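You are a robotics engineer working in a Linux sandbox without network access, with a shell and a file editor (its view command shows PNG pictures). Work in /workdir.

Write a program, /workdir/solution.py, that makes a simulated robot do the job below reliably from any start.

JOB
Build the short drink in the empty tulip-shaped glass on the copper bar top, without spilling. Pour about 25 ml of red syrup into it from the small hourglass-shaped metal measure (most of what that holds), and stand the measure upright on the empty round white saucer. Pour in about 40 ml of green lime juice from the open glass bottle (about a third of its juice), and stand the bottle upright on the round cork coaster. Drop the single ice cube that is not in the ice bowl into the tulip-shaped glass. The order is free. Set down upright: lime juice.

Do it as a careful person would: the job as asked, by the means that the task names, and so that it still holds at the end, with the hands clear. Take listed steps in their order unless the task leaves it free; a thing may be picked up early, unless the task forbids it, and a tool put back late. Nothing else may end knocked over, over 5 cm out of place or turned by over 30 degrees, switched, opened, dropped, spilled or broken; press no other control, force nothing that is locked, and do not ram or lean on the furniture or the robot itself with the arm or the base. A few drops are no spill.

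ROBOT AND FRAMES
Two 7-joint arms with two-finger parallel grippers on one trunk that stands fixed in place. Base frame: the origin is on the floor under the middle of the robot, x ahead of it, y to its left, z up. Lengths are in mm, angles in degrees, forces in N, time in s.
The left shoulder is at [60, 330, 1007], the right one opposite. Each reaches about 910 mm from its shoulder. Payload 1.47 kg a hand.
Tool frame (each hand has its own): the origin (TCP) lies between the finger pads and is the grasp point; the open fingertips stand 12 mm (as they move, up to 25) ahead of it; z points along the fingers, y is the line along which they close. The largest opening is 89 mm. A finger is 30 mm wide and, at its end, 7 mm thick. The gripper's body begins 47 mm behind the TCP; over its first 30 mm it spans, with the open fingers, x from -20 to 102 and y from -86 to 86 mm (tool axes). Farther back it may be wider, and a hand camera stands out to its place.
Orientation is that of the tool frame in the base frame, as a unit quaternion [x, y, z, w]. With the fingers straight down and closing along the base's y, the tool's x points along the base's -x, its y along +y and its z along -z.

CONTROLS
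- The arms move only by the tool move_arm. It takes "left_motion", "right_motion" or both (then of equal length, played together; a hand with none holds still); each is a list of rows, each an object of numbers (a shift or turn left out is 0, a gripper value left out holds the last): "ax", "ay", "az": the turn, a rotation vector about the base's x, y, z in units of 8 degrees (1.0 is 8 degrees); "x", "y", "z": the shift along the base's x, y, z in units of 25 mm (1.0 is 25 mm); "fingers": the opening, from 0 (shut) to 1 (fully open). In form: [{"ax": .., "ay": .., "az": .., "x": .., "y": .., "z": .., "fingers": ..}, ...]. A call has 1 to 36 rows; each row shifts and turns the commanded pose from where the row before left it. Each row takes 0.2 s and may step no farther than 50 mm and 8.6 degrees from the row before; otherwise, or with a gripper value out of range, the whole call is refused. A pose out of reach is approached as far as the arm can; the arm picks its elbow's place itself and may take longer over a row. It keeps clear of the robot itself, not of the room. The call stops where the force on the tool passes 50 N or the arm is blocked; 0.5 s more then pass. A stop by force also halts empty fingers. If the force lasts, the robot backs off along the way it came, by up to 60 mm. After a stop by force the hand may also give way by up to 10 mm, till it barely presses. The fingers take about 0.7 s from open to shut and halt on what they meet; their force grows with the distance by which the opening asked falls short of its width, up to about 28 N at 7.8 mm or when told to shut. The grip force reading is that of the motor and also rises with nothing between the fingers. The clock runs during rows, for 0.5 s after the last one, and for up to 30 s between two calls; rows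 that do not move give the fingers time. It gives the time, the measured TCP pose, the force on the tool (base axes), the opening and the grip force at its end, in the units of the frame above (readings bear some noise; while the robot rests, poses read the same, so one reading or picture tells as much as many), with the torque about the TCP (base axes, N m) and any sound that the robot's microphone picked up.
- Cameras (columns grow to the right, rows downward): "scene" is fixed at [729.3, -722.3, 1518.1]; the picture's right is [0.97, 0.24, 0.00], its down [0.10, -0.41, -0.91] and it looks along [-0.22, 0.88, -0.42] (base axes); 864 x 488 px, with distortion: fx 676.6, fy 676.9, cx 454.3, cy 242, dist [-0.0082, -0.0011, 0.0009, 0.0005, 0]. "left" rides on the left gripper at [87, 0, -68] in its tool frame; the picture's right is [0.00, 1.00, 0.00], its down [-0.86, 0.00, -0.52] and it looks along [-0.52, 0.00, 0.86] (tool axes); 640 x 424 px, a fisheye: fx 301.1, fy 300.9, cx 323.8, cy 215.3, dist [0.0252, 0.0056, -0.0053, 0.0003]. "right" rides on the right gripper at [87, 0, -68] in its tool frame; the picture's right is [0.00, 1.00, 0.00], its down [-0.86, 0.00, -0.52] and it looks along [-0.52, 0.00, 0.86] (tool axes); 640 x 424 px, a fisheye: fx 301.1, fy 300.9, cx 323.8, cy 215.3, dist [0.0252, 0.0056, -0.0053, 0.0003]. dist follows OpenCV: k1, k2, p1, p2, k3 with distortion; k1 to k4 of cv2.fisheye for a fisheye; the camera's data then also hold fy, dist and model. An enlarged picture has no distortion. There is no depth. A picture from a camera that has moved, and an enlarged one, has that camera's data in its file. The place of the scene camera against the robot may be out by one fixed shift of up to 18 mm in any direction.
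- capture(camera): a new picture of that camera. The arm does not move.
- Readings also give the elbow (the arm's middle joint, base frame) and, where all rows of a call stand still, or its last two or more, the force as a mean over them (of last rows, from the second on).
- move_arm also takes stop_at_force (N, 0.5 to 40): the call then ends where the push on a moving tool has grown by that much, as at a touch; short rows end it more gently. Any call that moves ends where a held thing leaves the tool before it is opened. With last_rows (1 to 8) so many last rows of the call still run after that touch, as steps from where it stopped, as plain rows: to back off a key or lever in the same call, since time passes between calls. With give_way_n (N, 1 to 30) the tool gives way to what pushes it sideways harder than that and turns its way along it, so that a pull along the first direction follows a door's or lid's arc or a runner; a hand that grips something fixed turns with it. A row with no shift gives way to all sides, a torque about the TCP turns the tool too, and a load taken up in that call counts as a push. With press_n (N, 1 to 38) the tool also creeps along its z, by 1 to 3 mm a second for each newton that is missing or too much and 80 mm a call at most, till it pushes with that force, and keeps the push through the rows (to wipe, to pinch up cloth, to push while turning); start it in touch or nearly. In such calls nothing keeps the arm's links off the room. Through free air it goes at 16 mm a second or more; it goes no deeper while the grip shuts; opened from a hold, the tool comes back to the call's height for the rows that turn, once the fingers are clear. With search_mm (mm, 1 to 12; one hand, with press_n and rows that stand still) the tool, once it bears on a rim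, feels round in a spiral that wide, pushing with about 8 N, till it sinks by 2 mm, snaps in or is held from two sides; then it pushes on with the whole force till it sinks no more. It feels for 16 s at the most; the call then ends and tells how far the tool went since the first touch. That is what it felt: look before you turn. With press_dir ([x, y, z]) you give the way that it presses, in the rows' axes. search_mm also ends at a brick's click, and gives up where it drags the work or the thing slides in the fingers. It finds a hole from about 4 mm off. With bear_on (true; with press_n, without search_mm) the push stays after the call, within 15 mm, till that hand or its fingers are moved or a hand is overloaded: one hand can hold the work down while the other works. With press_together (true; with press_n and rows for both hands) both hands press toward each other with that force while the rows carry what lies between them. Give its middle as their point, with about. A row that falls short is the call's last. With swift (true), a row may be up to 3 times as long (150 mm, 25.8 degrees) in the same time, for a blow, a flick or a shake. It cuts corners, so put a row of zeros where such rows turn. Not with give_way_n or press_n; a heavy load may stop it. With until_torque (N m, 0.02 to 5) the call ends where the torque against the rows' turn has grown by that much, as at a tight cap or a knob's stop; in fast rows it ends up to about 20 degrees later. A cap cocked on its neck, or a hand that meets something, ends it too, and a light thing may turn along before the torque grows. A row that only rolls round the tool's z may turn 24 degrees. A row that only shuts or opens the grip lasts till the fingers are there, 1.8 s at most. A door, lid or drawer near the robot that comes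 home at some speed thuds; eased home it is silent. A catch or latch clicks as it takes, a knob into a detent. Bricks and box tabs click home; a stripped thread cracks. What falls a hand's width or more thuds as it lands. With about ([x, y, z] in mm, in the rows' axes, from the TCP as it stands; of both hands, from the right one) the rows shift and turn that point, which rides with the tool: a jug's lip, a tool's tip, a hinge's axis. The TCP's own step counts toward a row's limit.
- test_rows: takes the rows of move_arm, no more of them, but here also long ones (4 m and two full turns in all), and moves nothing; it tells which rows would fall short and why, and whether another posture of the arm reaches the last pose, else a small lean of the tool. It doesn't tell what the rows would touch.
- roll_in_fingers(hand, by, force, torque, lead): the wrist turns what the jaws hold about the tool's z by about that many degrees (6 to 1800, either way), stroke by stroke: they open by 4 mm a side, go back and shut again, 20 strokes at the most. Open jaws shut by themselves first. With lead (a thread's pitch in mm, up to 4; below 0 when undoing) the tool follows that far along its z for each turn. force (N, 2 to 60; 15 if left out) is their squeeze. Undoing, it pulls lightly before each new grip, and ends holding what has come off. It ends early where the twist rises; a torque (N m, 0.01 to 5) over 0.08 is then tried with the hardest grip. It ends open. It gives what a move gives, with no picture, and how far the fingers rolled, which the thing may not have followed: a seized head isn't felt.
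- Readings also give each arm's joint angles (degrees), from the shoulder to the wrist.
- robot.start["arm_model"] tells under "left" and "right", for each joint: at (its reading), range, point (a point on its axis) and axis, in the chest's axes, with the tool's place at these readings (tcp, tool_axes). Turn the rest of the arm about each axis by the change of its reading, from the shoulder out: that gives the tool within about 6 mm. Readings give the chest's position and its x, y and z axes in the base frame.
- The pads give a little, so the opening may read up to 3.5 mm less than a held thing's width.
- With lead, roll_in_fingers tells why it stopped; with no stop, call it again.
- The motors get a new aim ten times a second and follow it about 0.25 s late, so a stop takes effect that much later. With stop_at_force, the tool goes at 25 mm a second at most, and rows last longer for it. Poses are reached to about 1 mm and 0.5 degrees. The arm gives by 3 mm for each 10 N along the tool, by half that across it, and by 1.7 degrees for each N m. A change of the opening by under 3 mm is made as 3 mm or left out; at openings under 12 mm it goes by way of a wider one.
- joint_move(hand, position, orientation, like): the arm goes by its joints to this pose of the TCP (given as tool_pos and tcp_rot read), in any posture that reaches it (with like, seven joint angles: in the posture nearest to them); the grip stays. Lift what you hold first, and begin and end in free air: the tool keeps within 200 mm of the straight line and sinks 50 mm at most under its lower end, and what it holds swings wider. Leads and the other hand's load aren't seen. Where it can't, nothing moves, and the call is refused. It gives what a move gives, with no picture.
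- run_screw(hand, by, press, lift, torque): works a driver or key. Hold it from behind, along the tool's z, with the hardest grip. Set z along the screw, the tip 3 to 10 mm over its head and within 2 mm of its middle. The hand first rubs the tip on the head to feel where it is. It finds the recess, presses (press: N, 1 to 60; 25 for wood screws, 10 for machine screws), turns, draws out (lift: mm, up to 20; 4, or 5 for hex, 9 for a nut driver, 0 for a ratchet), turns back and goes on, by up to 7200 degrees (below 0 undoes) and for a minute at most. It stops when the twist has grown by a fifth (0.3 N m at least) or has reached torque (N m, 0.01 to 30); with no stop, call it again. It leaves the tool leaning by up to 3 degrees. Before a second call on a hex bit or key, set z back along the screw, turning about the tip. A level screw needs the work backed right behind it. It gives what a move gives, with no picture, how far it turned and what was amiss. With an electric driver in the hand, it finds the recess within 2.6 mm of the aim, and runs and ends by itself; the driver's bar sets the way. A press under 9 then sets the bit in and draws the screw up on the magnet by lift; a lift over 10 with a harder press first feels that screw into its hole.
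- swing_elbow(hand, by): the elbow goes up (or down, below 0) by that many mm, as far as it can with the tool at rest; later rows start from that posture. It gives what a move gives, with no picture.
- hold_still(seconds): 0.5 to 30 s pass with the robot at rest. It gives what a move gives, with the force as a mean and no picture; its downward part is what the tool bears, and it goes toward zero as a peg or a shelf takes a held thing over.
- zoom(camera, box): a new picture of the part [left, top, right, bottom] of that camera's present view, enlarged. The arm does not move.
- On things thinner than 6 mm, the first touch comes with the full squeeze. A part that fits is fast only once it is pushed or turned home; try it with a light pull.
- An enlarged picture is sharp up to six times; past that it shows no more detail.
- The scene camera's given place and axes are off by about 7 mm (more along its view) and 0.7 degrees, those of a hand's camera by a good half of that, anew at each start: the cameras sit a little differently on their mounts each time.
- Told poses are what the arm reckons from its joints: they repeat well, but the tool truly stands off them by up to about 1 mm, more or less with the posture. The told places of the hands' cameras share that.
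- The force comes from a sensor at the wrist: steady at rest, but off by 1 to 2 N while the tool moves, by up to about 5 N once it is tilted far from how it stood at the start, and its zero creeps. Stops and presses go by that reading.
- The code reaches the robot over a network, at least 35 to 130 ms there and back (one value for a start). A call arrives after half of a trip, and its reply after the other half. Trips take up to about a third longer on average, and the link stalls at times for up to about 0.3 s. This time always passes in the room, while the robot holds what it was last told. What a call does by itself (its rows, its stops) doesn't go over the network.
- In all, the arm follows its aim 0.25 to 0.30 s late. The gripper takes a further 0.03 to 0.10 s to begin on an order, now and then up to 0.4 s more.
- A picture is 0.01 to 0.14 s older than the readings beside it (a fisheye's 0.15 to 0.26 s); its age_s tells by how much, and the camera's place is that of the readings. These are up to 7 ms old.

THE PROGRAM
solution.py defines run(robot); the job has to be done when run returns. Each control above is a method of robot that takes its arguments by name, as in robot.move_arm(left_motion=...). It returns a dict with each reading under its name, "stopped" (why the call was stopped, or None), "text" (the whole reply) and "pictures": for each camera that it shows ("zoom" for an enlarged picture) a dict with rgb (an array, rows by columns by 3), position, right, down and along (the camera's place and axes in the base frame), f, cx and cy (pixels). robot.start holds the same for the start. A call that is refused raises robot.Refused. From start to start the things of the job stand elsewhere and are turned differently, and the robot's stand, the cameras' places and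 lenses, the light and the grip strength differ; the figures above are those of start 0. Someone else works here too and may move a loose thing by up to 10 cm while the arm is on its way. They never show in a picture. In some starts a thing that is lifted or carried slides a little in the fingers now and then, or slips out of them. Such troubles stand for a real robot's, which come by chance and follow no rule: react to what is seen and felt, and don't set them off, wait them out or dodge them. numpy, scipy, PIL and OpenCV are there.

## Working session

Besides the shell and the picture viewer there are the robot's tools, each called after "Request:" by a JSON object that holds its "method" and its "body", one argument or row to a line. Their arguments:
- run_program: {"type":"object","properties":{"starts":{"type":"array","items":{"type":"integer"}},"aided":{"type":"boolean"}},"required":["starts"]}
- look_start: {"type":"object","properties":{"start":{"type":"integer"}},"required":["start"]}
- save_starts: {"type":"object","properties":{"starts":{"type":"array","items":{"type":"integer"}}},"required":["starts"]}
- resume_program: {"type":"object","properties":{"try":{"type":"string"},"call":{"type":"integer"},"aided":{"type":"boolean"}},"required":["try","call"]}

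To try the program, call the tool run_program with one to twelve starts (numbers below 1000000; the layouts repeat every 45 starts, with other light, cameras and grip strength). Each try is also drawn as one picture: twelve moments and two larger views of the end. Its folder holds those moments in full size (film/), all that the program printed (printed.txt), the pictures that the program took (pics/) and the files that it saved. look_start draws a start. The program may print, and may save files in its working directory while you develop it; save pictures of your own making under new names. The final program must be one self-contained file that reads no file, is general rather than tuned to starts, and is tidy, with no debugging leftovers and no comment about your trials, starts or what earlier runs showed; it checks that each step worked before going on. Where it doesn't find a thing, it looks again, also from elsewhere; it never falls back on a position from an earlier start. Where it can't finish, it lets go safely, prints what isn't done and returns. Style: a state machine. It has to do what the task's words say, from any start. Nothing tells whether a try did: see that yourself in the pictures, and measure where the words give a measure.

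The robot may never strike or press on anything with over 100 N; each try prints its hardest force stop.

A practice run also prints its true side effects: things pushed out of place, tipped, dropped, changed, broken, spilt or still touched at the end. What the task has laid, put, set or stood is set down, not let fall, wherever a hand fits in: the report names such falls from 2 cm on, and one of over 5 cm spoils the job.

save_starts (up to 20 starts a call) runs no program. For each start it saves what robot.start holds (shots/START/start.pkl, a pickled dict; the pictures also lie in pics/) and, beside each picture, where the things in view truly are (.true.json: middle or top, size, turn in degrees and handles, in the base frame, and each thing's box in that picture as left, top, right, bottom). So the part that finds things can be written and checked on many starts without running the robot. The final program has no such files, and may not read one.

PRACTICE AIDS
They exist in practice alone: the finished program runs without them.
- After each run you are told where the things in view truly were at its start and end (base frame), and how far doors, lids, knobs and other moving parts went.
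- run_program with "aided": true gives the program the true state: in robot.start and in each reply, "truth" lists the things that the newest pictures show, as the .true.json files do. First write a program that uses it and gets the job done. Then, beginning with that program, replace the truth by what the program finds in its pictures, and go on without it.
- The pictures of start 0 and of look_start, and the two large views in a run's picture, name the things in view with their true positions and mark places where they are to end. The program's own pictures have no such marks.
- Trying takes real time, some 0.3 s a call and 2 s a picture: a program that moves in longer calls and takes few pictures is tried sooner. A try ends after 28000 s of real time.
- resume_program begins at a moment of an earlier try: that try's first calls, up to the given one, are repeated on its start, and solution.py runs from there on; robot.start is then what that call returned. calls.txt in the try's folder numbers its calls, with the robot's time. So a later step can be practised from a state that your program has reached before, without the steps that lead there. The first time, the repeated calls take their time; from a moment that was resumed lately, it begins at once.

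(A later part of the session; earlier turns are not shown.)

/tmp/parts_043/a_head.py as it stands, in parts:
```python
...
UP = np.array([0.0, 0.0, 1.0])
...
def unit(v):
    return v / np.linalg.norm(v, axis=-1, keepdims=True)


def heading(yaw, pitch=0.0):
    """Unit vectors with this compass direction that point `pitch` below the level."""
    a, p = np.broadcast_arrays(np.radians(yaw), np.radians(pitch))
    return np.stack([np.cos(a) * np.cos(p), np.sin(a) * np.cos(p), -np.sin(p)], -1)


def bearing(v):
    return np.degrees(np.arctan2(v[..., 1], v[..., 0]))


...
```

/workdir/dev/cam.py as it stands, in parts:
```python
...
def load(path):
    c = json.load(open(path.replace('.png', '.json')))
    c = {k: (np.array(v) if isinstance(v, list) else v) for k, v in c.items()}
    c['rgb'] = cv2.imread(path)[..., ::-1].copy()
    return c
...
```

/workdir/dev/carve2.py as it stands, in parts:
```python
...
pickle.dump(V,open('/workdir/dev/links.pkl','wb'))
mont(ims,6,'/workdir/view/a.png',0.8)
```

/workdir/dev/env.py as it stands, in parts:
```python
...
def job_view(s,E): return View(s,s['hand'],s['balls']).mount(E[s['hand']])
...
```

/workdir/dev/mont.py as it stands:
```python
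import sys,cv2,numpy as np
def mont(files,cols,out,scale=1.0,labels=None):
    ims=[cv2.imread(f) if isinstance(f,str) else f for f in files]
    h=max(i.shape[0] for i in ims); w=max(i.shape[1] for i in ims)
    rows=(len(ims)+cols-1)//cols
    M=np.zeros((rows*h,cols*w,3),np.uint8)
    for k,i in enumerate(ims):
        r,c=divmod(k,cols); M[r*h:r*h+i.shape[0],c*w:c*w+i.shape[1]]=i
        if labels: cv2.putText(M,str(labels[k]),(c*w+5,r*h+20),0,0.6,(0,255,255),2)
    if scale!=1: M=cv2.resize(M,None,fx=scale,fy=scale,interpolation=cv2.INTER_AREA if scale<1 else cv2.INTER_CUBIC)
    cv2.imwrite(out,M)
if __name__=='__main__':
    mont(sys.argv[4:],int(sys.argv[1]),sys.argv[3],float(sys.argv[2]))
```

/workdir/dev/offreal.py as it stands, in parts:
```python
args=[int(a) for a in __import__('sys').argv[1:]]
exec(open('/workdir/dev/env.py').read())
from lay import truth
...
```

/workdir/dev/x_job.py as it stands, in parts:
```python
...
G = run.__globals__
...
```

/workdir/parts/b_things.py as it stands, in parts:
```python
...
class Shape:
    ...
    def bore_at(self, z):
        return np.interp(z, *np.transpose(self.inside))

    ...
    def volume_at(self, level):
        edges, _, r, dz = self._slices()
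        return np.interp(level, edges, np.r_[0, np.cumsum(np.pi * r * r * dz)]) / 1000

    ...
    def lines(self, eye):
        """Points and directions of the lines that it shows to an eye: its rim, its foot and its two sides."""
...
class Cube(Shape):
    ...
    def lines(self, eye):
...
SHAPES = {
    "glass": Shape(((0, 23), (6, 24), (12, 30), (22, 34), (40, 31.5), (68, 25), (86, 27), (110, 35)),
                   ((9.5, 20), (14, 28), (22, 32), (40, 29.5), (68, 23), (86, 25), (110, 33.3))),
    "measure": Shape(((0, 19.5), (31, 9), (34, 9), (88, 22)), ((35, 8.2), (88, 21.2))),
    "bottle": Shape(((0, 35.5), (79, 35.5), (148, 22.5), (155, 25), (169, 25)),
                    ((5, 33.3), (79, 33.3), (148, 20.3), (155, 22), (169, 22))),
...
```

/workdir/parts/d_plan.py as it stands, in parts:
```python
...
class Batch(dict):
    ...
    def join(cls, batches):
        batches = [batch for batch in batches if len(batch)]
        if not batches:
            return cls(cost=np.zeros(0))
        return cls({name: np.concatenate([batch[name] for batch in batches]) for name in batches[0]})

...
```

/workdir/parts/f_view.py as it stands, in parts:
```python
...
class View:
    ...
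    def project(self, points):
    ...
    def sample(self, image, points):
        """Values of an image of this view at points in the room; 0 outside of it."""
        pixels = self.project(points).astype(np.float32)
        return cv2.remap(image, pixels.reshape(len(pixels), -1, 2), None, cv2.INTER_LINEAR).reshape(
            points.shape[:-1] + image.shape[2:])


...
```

```bash
cd /workdir && export OMP_NUM_THREADS=1 OPENBLAS_NUM_THREADS=1 && cat > /tmp/gu.py <<'E'
exec(open('/workdir/dev/env.py').read())
D=pickle.load(open('/tmp/gauge.pkl','rb'))
H=np.arange(60,4,-0.25)
rows=[]
for k in map(int,sys.argv[1:]):
    d=D[k]; ims=[]
    for s in d['shots'][:1]+d['shots'][-4:]:
        v=job_view(s,d['E']); g=d['foot']
        arc=heading(bearing(g-v.position)+np.linspace(90,-270,361))
        im=v.sample(v.rgb,g+H[:,None,None]*UP+SHAPES['glass'].bore_at(np.maximum(H,14))[:,None,None]*arc).copy()
        for h in (10,20,30,40,50): im[int((60-h)*4),::12]=255
        cv2.putText(im,'%d #%d'%(k,s['call']),(3,14),0,0.45,(255,255,255),1); ims.append(im)
    while len(ims)<5: ims.append(np.zeros_like(ims[0]))
    rows.append(np.hstack(ims))
cv2.imwrite('/workdir/view/a.png',np.vstack(rows)[...,::-1])
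E
python3 /tmp/gu.py 49 61 31 53 55
```

```text
(no output)
```

View /workdir/view/a.png

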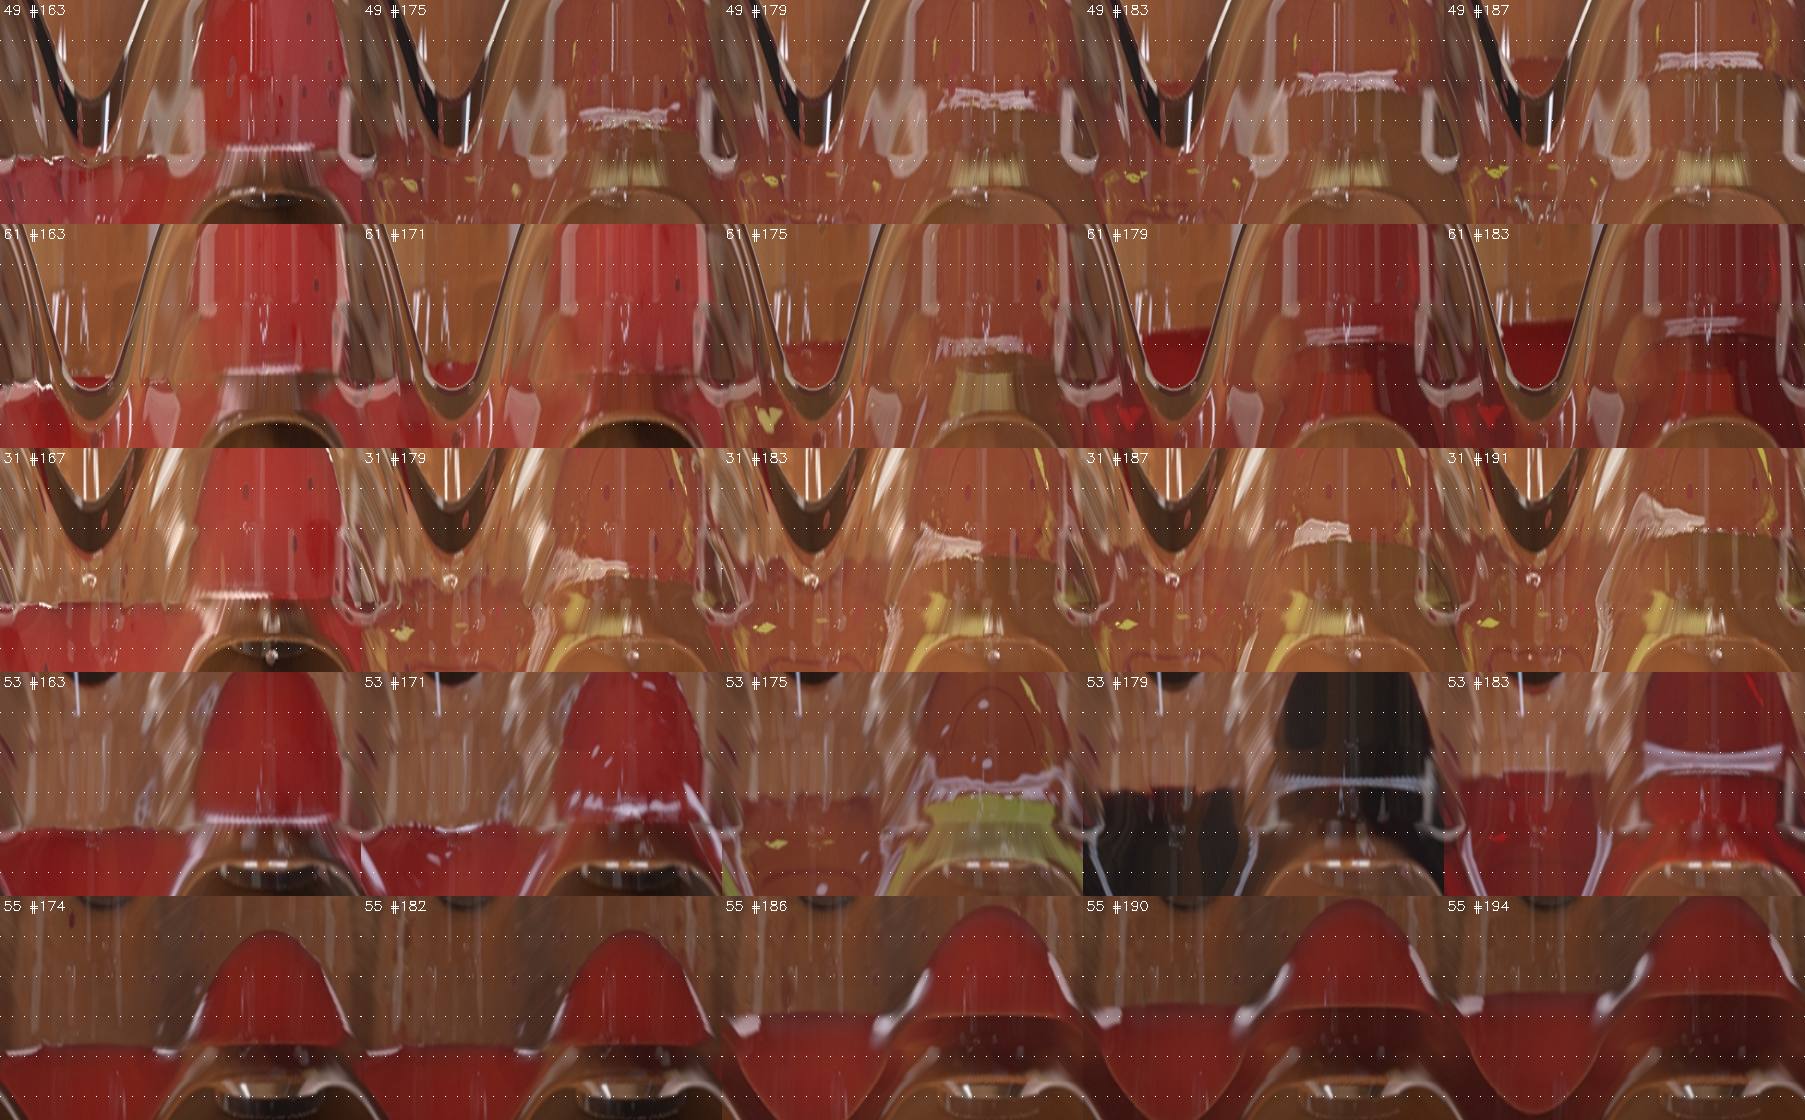

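```bash
cd /workdir && export OMP_NUM_THREADS=1 OPENBLAS_NUM_THREADS=1 && cat > /tmp/gw.py <<'E'
exec(open('/workdir/dev/env.py').read())
D=pickle.load(open('/tmp/gauge.pkl','rb'))
H=np.arange(6,60,0.1); A=np.arange(-90,270,2.0); W=[]
for k,d in enumerate(D):
    U=[]
    for s in d['shots']:
        v=job_view(s,d['E']); g=d['foot']
        arc=heading(bearing(g-v.position)+A)
        U.append(v.sample(v.logs,g+H[:,None,None]*UP+SHAPES['glass'].bore_at(np.maximum(H,17))[:,None,None]*arc).astype(np.float16))
    W.append(dict(run=d['run'],name=d['name'],U=np.array(U),eye=v.position-g,calls=[s['call'] for s in d['shots']]))
pickle.dump(W,open('/tmp/walls.pkl','wb'))
E
python3 /tmp/gw.py; cat > /tmp/gv.py <<'E'
exec(open('/workdir/dev/env.py').read())
W=pickle.load(open('/tmp/walls.pkl','rb')); H=np.arange(6,60,0.1); A=np.arange(-90,270,2.0)
rows=[]
for k in [k for k,w in enumerate(W) if w['name']=='bottle'][int(sys.argv[1]):int(sys.argv[2])]:
    U=W[k]['U'].astype(np.float32); ims=[]
    for i in [0]+list(range(len(U)))[-4:]:
        im=np.clip((np.exp(U[i])-12)*1.3,0,255).astype(np.uint8)[::-1][80:-60]
        im=np.hstack([im[:,10:80],im[:,:1]*0,im[:,110:160]])
        im=cv2.resize(im,(363,160),interpolation=cv2.INTER_AREA)
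        for h in (20,30,40,50): im[int((52-h)*4),::12]=255
        cv2.putText(im,'%d #%d'%(k,W[k]['calls'][i]),(3,14),0,0.45,(255,255,255),1); ims.append(im)
    rows.append(np.hstack(ims))
cv2.imwrite('/workdir/view/a.png',np.vstack(rows)[...,::-1])
E
python3 /tmp/gv.py 0 8
```

```text
(no output)
```

View /workdir/view/a.png

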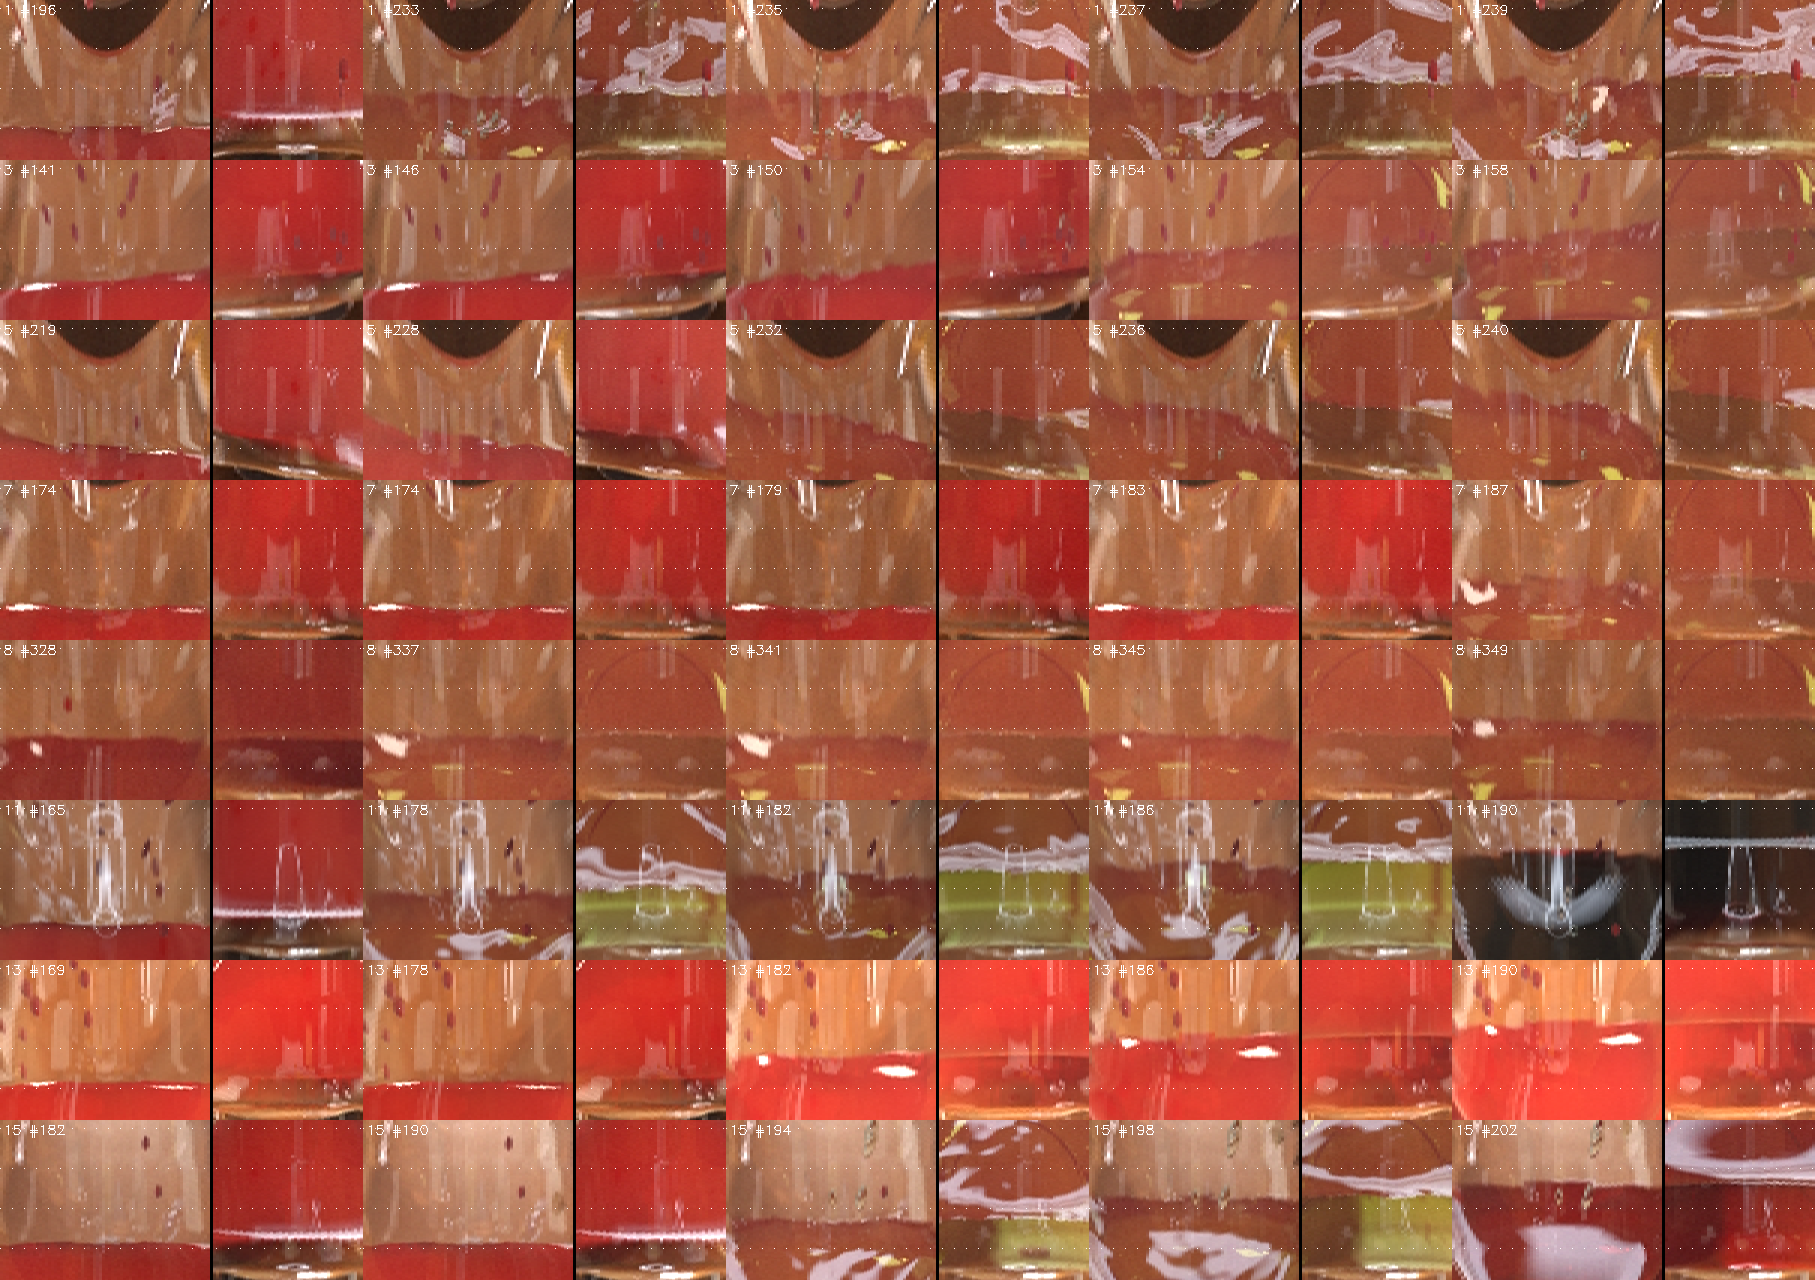

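```bash
cd /workdir && export OMP_NUM_THREADS=1 OPENBLAS_NUM_THREADS=1 && cat > /tmp/gx.py <<'E'
exec(open('/workdir/dev/env.py').read())
W=pickle.load(open('/tmp/walls.pkl','rb')); H=np.arange(6,60,0.1); A=np.arange(-90,270,2.0)
rows=[]; DEPTH=np.array([1.,-3,1])
for k in map(int,sys.argv[1:]):
    U=W[k]['U'].astype(np.float32); ims=[]; eye=W[k]['eye']
    P=H[:,None,None]*UP+SHAPES['glass'].bore_at(np.maximum(H,17))[:,None,None]*heading(bearing(-eye)+A)
    X=P+(eye-P)*((110-P[...,2:])/(eye[2]-P[...,2:])); off=np.hypot(X[...,0],X[...,1])
    for i in [0]+list(range(len(U)))[-4:]:
        if i==0: im=np.clip((np.exp(U[i])-12)*1.3,0,255).astype(np.uint8)
        else:
            c=(U[i]-U[0])@DEPTH; c-=np.median(c[-140:,20:70]); im=cv2.applyColorMap(np.clip(c*160+80,0,255).astype(np.uint8),cv2.COLORMAP_TURBO)[...,::-1]
        im=cv2.resize(np.ascontiguousarray(im[::-1][:-60,:90]),(360,240),interpolation=cv2.INTER_LINEAR); o=cv2.resize(off[::-1][:-60,:90],(360,240))
        for r in (33,48): im[np.abs(o-r)<0.15]=255
        for h in (20,30,40,50): im[int((60-h)*5),::12]=255
        cv2.putText(im,'%d #%d'%(k,W[k]['calls'][i]),(3,14),0,0.45,(255,255,255),1); ims.append(im)
    rows.append(np.hstack(ims))
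cv2.imwrite('/workdir/view/a.png',np.vstack(rows)[...,::-1])
E
python3 /tmp/gx.py 49 61 31 1 57
```

```text
(no output)
```

View /workdir/view/a.png

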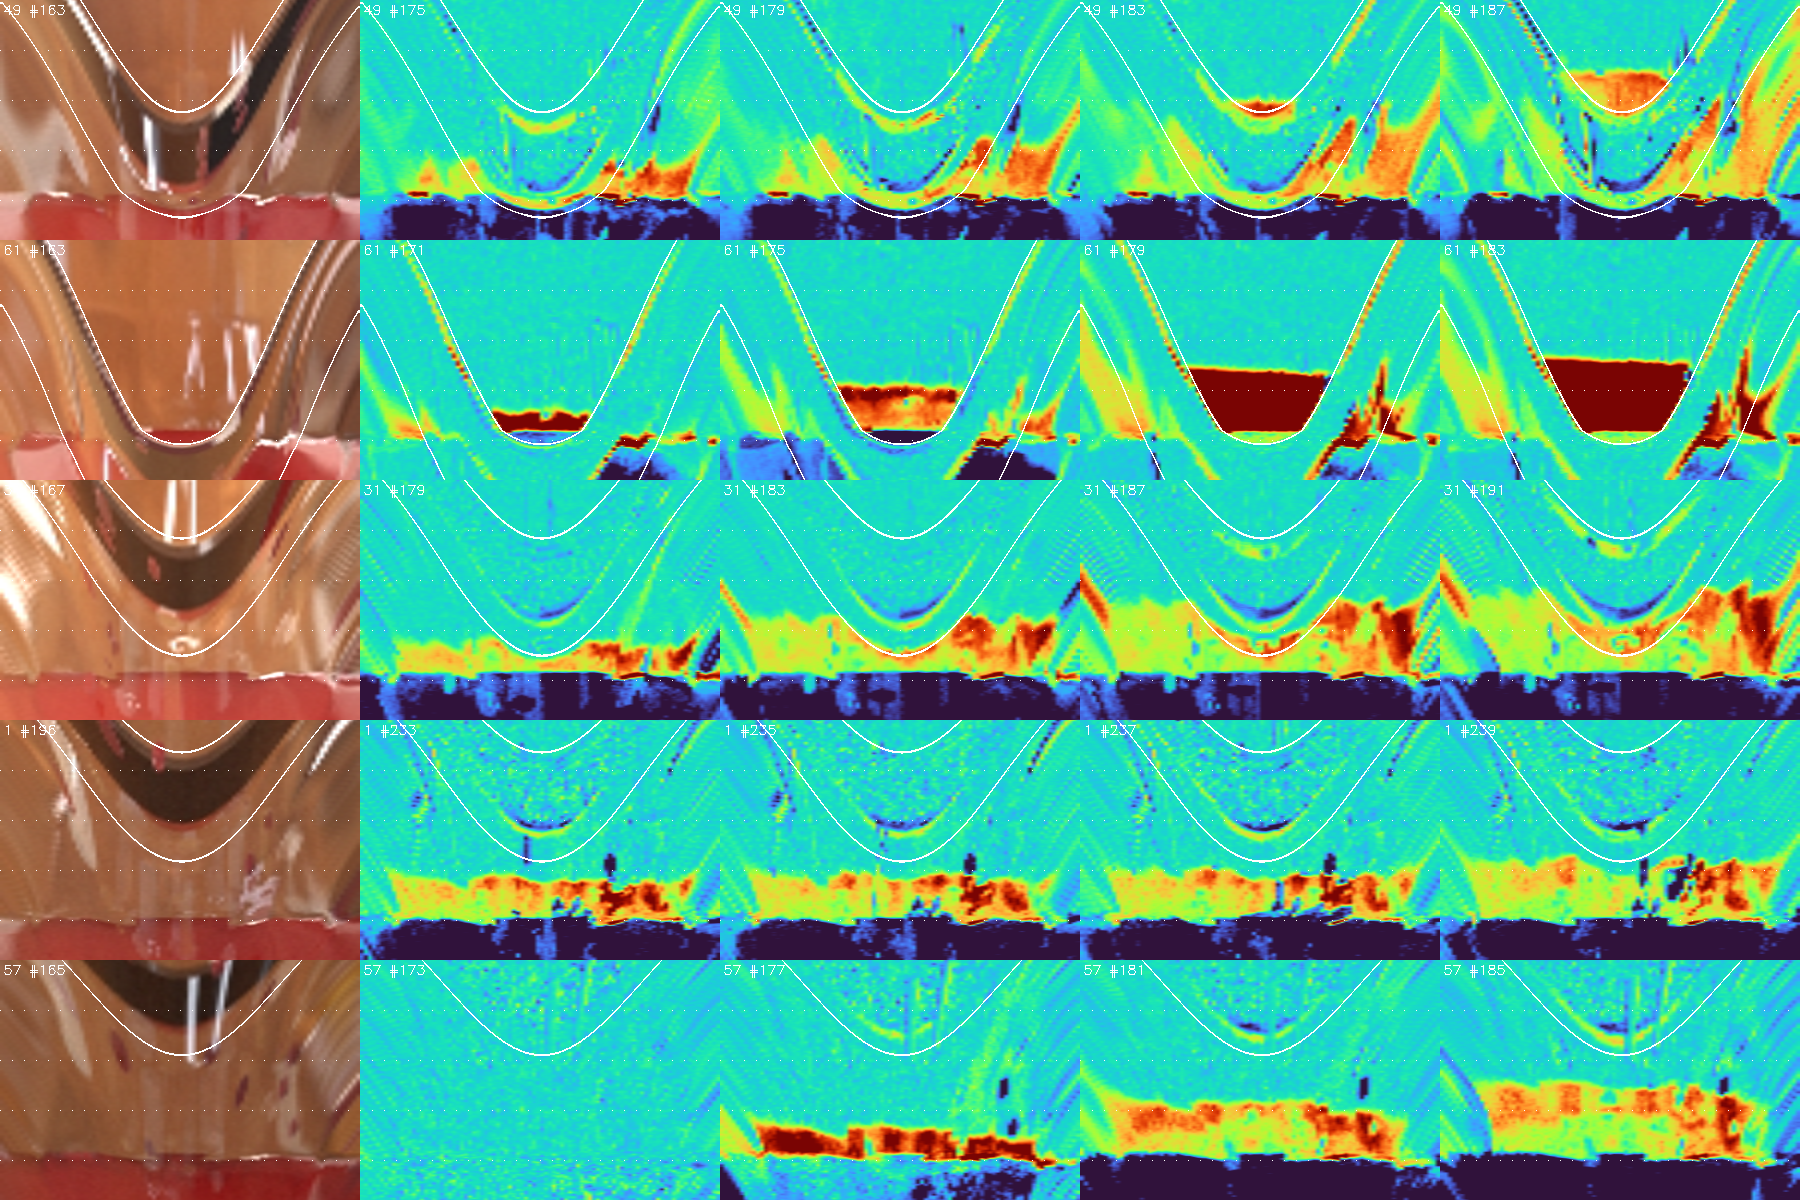

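```bash
cd /workdir && export OMP_NUM_THREADS=1 OPENBLAS_NUM_THREADS=1 && cat > /tmp/gy.py <<'E'
exec(open('/workdir/dev/env.py').read())
W=pickle.load(open('/tmp/walls.pkl','rb')); H=np.arange(6,60,0.1); A=np.arange(-90,270,2.0)
DEPTH=np.array([1.,-3,1]); G=SHAPES['glass']
def old(U,level):
    U=U[:,20:500,22:69]; Hh=H[20:500]
    if level>0:
        slope=ndimage.gaussian_filter1d(np.median(U[0]@DEPTH,1),5.0,order=1); level=Hh[np.argmin(slope*(np.abs(Hh-1.2-level)<3))]-1.2
    out=[level]
    for u in U[1:]:
        change=ndimage.gaussian_filter1d(np.median((u-U[0])@DEPTH,1),3.0); change-=np.median(change[-100:]); wet=np.flatnonzero(change[:-100]>0.22)
        if len(wet):
            near=change[max(wet[-1]-25,0):wet[-1]+10]; level=max(Hh[max(wet[-1]-25,0)+np.flatnonzero(near>near.max()/2)[-1]]-1.2,level)
        out.append(level)
    return out
def new(U,level,eye,span=56,t=0.2,band=(32,48)):
    c=np.abs(A)<=span; U=U[:,20:500][:,:,c]@DEPTH; Hh=H[20:500]
    P=Hh[:,None,None]*UP+G.bore_at(np.maximum(Hh,17))[:,None,None]*heading(bearing(-eye)+A[c])
    X=P+(eye-P)*((110-P[...,2:])/(eye[2]-P[...,2:])); off=np.hypot(X[...,0],X[...,1]); seen=(off<band[0])|(off>band[1])
    def edge(img,near,reach):
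        slope=(np.clip(ndimage.gaussian_filter1d(img,5.0,axis=0,order=1),-0.06,0.06)*seen).sum(1)
        return Hh[np.argmin(np.where(np.abs(Hh-near)<reach,slope,np.inf))]
    if level>0: level=edge(U[0],level+1.2,3)-1.2
    out=[level]
    for u in U[1:]:
        change=u-U[0]; change-=np.median(change[-100:][seen[-100:]])
        wet=(np.clip(change/t-1,-1,1)*seen).mean(1)*(Hh>level+1.2)
        gain=np.cumsum(wet)*0.1
        if gain.max()>0.2: level=max(edge(change,Hh[np.argmax(gain)],1.5)-1.2,level)
        out.append(level)
    return out
lv={}
for k,w in enumerate(W):
    U=w['U'].astype(np.float32); e=w['eye']; el=np.degrees(np.arcsin(unit(e-30*UP)[2]))
    l0=0 if w['name']=='measure' else lv.get(w['run'],20.5)
    a,b=old(U,l0),new(U,l0,e); lv[w['run']]=b[-1]
    f=lambda l:'%.1f '%l[0]+' '.join('%4.1f'%x for x in np.diff(G.volume_at(np.array(l)))[-6:])+' =%.0f'%(G.volume_at(l[-1])-G.volume_at(l[0]))
    if w['name']==sys.argv[1]: print('%2d %s e%.0f  %-44s| %s'%(k,w['run'],el,f(a),f(b)))
E
python3 /tmp/gy.py bottle; python3 /tmp/gy.py measure
```

```text
 1 032_start14 e47  18.9  1.9 12.0  2.8  2.5  0.3  7.0 =34      | 18.9  7.6  9.1  2.2  2.5  0.0 10.0 =36
 3 034_start13 e39  20.5  0.0  7.3 16.5 13.4 =37                | 20.9  0.0  4.1 18.5 14.9 =37
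 5 034_start14 e46  19.2  0.0  8.3 15.4  5.2  4.8 =34           | 19.5  0.0  8.4 16.0  4.9  3.0 =32
 7 036_start18 e43  18.5  0.0  0.0 22.7 =23                     | 18.7  0.0  0.0 24.0 =24
 8 036_start18 e35  26.1  0.0  0.0  0.0  0.0 13.7 =14           | 26.3  0.0  0.0  0.0  0.0 14.0 =14
11 036_start22 e41  19.6  0.0  0.0 23.5 13.0  9.0 10.7 =56      | 19.7  0.0  0.0 23.5 13.9 10.2  7.9 =55
13 036_start23 e38  20.2  0.0  0.0 19.8 14.2  9.6 =44           | 20.2  0.0  0.0 20.4 14.5 10.2 =45
15 043_start14 e37  20.0  0.0  0.0 17.6 16.1 10.0 =44           | 20.0  0.0  0.0 17.6 16.7 10.2 =45
17 043_start19 e40  19.8  0.0  4.3 15.8 18.1 =38                | 19.8  0.0  4.6 16.7 16.9 =38
19 043_start20 e42  19.7  0.0  4.6 12.4 21.8 =39                | 19.9  0.0  4.3 13.9 18.5 =37
21 043_start21 e40  20.1  0.0  5.9 11.1 19.4  6.4 =43           | 20.2  0.0  5.6 11.7 19.4  6.4 =43
23 043_start22 e37  20.0  0.0  0.0 20.1 14.0  6.8 =41           | 19.9  0.0  0.0 21.3 13.9  6.7 =42
25 043_start24 e32  20.9  0.0  0.0 19.8 14.4  8.1 =42           | 20.7  0.0  0.0 20.5 15.0  7.8 =43
27 044_start26 e33  21.3  0.0 10.8 13.9  9.8  6.7 =41           | 21.0  0.0 10.8 14.5 10.4  7.0 =43
29 044_start27 e30  20.0  0.0 19.2  8.0 13.1 =40                | 22.3  0.0 10.7  8.3  0.0 =19
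31 044_start29 e49  20.3  0.0  0.0 15.8 15.6  4.4  1.8 =38      | 20.0  0.0  0.0 19.5 15.2  8.8  6.3 =50
33 044_start35 e38  20.3  0.0  4.7 17.3 14.7 =37                | 19.9  0.0  5.6 18.2 14.4 =38
35 045_start28 e37  20.6  0.0  3.8 17.6 13.8  6.4 =42           | 20.5  0.0  5.0 17.6 12.9  6.7 =42
37 045_start30 e36  21.4  0.0  5.1 18.0  9.3  7.0 =39           | 21.4  0.0  5.4 18.3  9.5  6.1 =39
39 045_start31 e33  21.3  0.0  9.9 11.8 14.0  4.1 =40           | 21.0  0.0 10.2 12.1 15.2  3.5 =41
41 045_start33 e30  21.6  0.0  5.8 16.5 10.2  6.4 =39           | 21.4  0.0  7.0 15.5 10.5  6.1 =39
43 045_start34 e25  21.5  0.0  3.2 21.4 12.1 =37                | 21.3  0.0  3.5 22.4 11.8 =38
45 046_start32 e36  20.6  0.0  0.0 21.7 11.7  3.5 =37           | 20.4  0.0  0.0 22.3 12.0  3.5 =38
47 046_start36 e34  20.5  0.0 12.4  8.7 13.9  6.7 =42           | 20.3  0.0 13.0  9.0 13.5  7.3 =43
49 046_start37 e52  18.6  0.0  6.9  4.4  4.8  2.8 55.8 =75      | 19.4  0.0  4.9 12.4 14.1  0.0 42.0 =73
51 046_start38 e39  19.7  0.0  4.0 14.3 17.6  3.5 =39           | 19.7  0.0  4.3 14.6 17.0  4.1 =40
53 046_start39 e41  19.5  0.0  0.0 25.3  6.1 12.1 =43           | 19.7  0.0  0.0 25.3  6.4 10.6 =42
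55 046_start40 e27  21.8  0.0  0.0 25.2  6.2  8.4 =40           | 21.7  0.0  0.0 25.5  5.9  8.7 =40
57 046_start41 e44  19.0  0.0  0.0 17.5 16.9  9.2 =44           | 19.2  0.0  0.0 16.9 17.2  9.1 =43
59 046_start42 e35  19.6  0.0  5.2 13.6 10.1 13.6 =43           | 19.5  0.0  5.5 14.3 10.1 13.3 =43
61 046_start43 e57  20.8  0.0 10.5 16.1  8.0  6.1 =41           | 20.8  0.0 10.5 16.1  8.9  6.4 =42
63 046_start44 e36  20.5  0.0  6.3 15.1  7.3 16.1 =45           | 20.4  0.0  6.6 15.4  7.3 16.1 =45
 0 032_start14 e39  0.0 23.4 =23                                | 0.0 23.7 =24
 2 034_start13 e51  0.0 18.5 =19                                | 0.0 19.9 =20
 4 034_start14 e47  0.0 22.0 =22                                | 0.0 23.1 =23
 6 036_start18 e37  0.0 24.9 =25                                | 0.0 24.9 =25
 9 036_start20 e28  0.0 25.5 =26                                | 0.0 25.2 =25
10 036_start22 e37  0.0 25.2 =25                                | 0.0 24.9 =25
12 036_start23 e33  0.0 27.7 =28                                | 0.0 27.1 =27
14 043_start14 e34  0.0 27.7 =28                                | 0.0 27.7 =28
16 043_start19 e35  0.0 26.2 =26                                | 0.0 26.2 =26
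18 043_start20 e26  0.0 27.7 =28                                | 0.0 27.1 =27
20 043_start21 e44  0.0 21.4 =21                                | 0.0 22.3 =22
22 043_start22 e49  0.0 20.2 =20                                | 0.0 19.9 =20
24 043_start24 e40  0.0 24.0 =24                                | 0.0 24.6 =25
26 044_start26 e30  0.0 28.3 =28                                | 0.0 28.0 =28
28 044_start27 e38  0.0 26.8 =27                                | 0.0 27.4 =27
30 044_start29 e43  0.0 23.1 =23                                | 0.0 24.0 =24
32 044_start35 e42  0.0 22.8 =23                                | 0.0 22.8 =23
34 045_start28 e41  0.0 23.7 =24                                | 0.0 23.7 =24
36 045_start30 e40  0.0 24.3 =24                                | 0.0 24.9 =25
38 045_start31 e31  0.0 28.6 =29                                | 0.0 26.2 =26
40 045_start33 e28  0.0 28.3 =28                                | 0.0 27.4 =27
42 045_start34 e33  0.0 26.5 =26                                | 0.0 25.2 =25
44 046_start32 e29  0.0 27.1 =27                                | 0.0 26.2 =26
46 046_start36 e41  0.0 22.3 =22                                | 0.0 22.8 =23
48 046_start37 e50  0.0 20.5 =21                                | 0.0 20.8 =21
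50 046_start38 e48  0.0 23.1 =23                                | 0.0 22.5 =23
52 046_start39 e38  0.0 24.6 =25                                | 0.0 24.6 =25
54 046_start40 e34  0.0 28.0 =28                                | 0.0 27.1 =27
56 046_start41 e34  0.0 27.7 =28                                | 0.0 27.1 =27
58 046_start42 e30  0.0 22.8 =23                                | 0.0 22.3 =22
60 046_start43 e57  0.0 26.8 =27                                | 0.0 27.1 =27
62 046_start44 e38  0.0 25.2 =25                                | 0.0 24.9 =25
```

```bash
cd /workdir && export OMP_NUM_THREADS=1 OPENBLAS_NUM_THREADS=1 && python3 /tmp/gx.py 29 19 53 63 5
```

```text
(no output)
```

View /workdir/view/a.png

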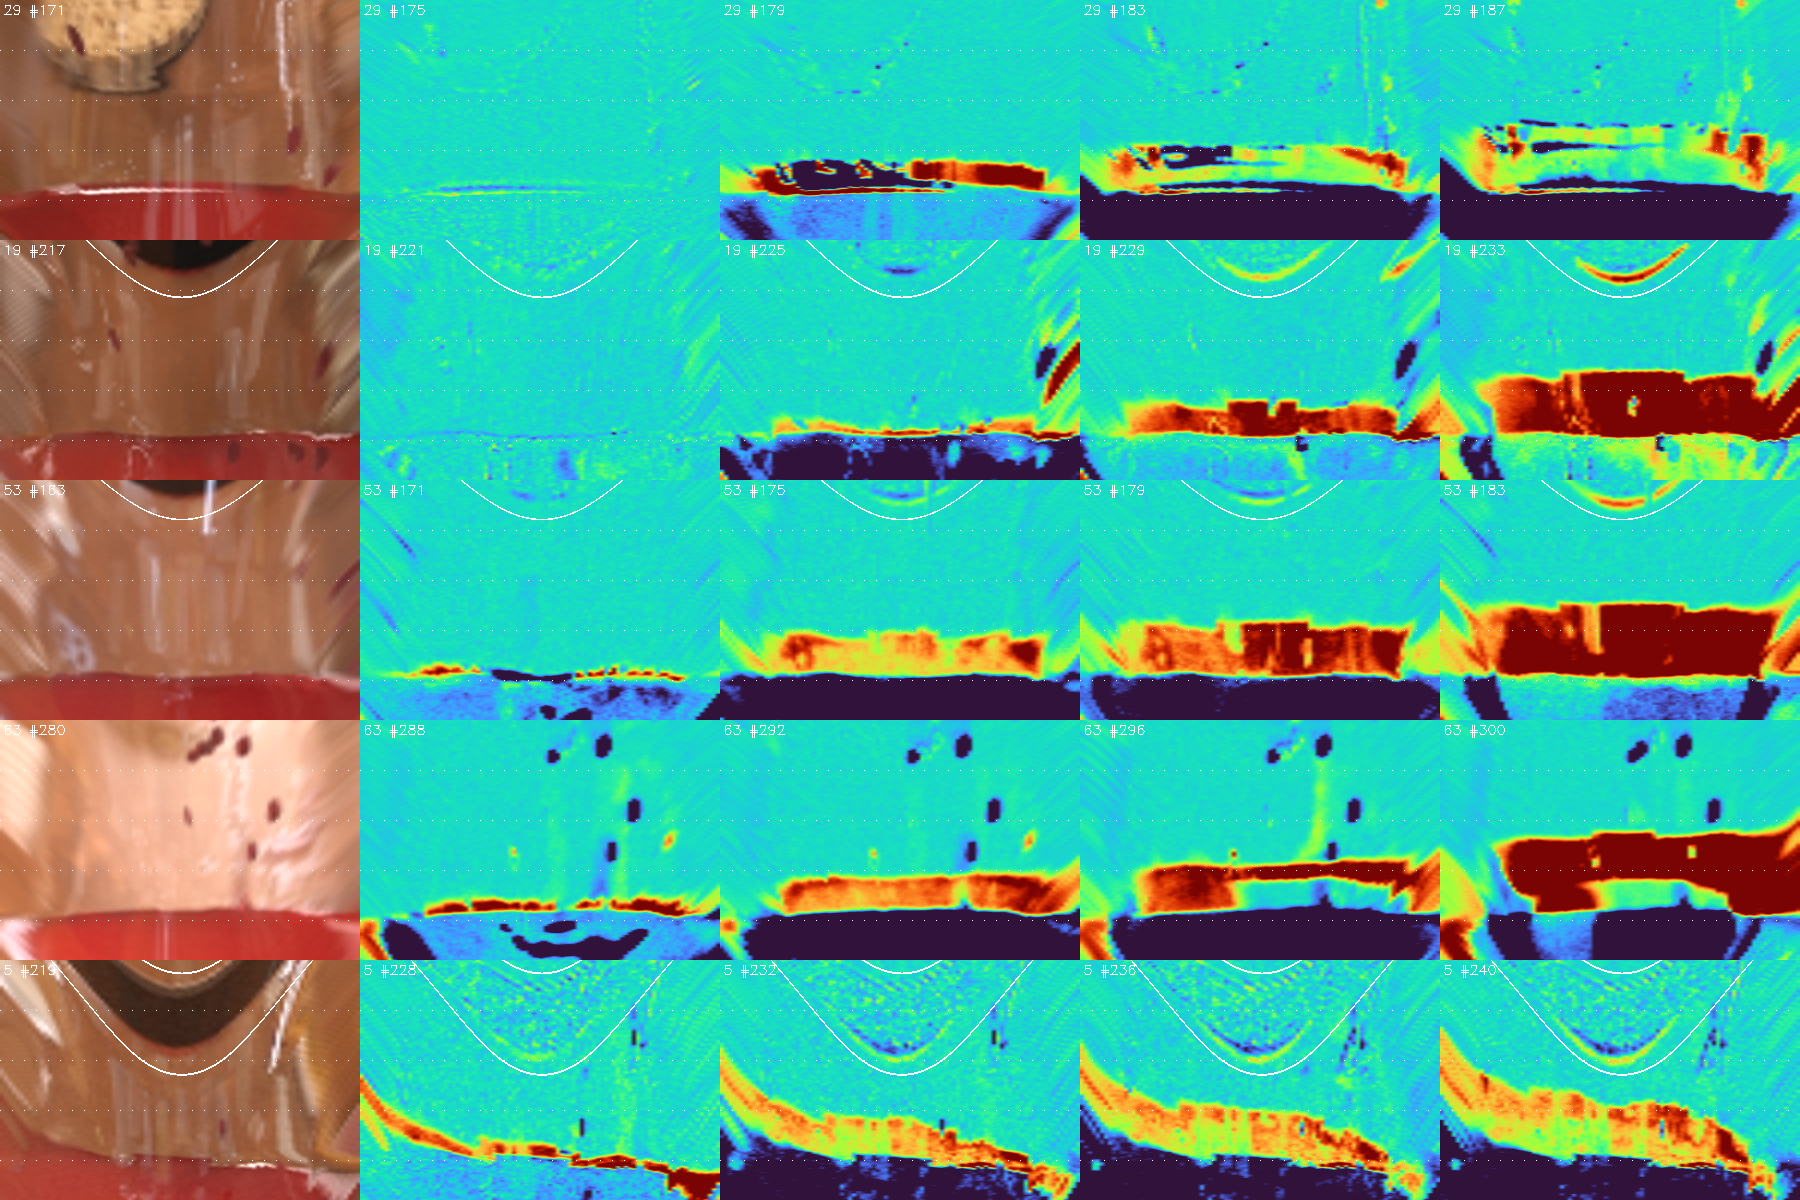

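```bash
cd /workdir && export OMP_NUM_THREADS=1 OPENBLAS_NUM_THREADS=1 && cat > /tmp/gz.py <<'E'
exec(open('/workdir/dev/env.py').read())
D=pickle.load(open('/tmp/gauge.pkl','rb')); ims=[]
for k in map(int,sys.argv[1:]):
    d=D[k]; s=d['shots'][0]; v=job_view(s,d['E']); g=d['foot']; im=s['rgb'].copy()
    pts,_=SHAPES['glass'].lines(v.position-g)
    for p in v.project(g+pts): cv2.circle(im,tuple(np.round(p).astype(int)),1,(0,255,255),-1)
    for p in v.project(g+21.5*UP+32*heading(np.arange(0,360,6.))): cv2.circle(im,tuple(np.round(p).astype(int)),1,(0,255,0),-1)
    cv2.putText(im,'%d %s'%(k,d['run']),(5,20),0,0.6,(255,255,255),2); ims.append(im[...,::-1])
mont(ims,3,'/workdir/view/a.png')
E
python3 /tmp/gz.py 5 3 63 59 43 29
```

```text
(no output)
```

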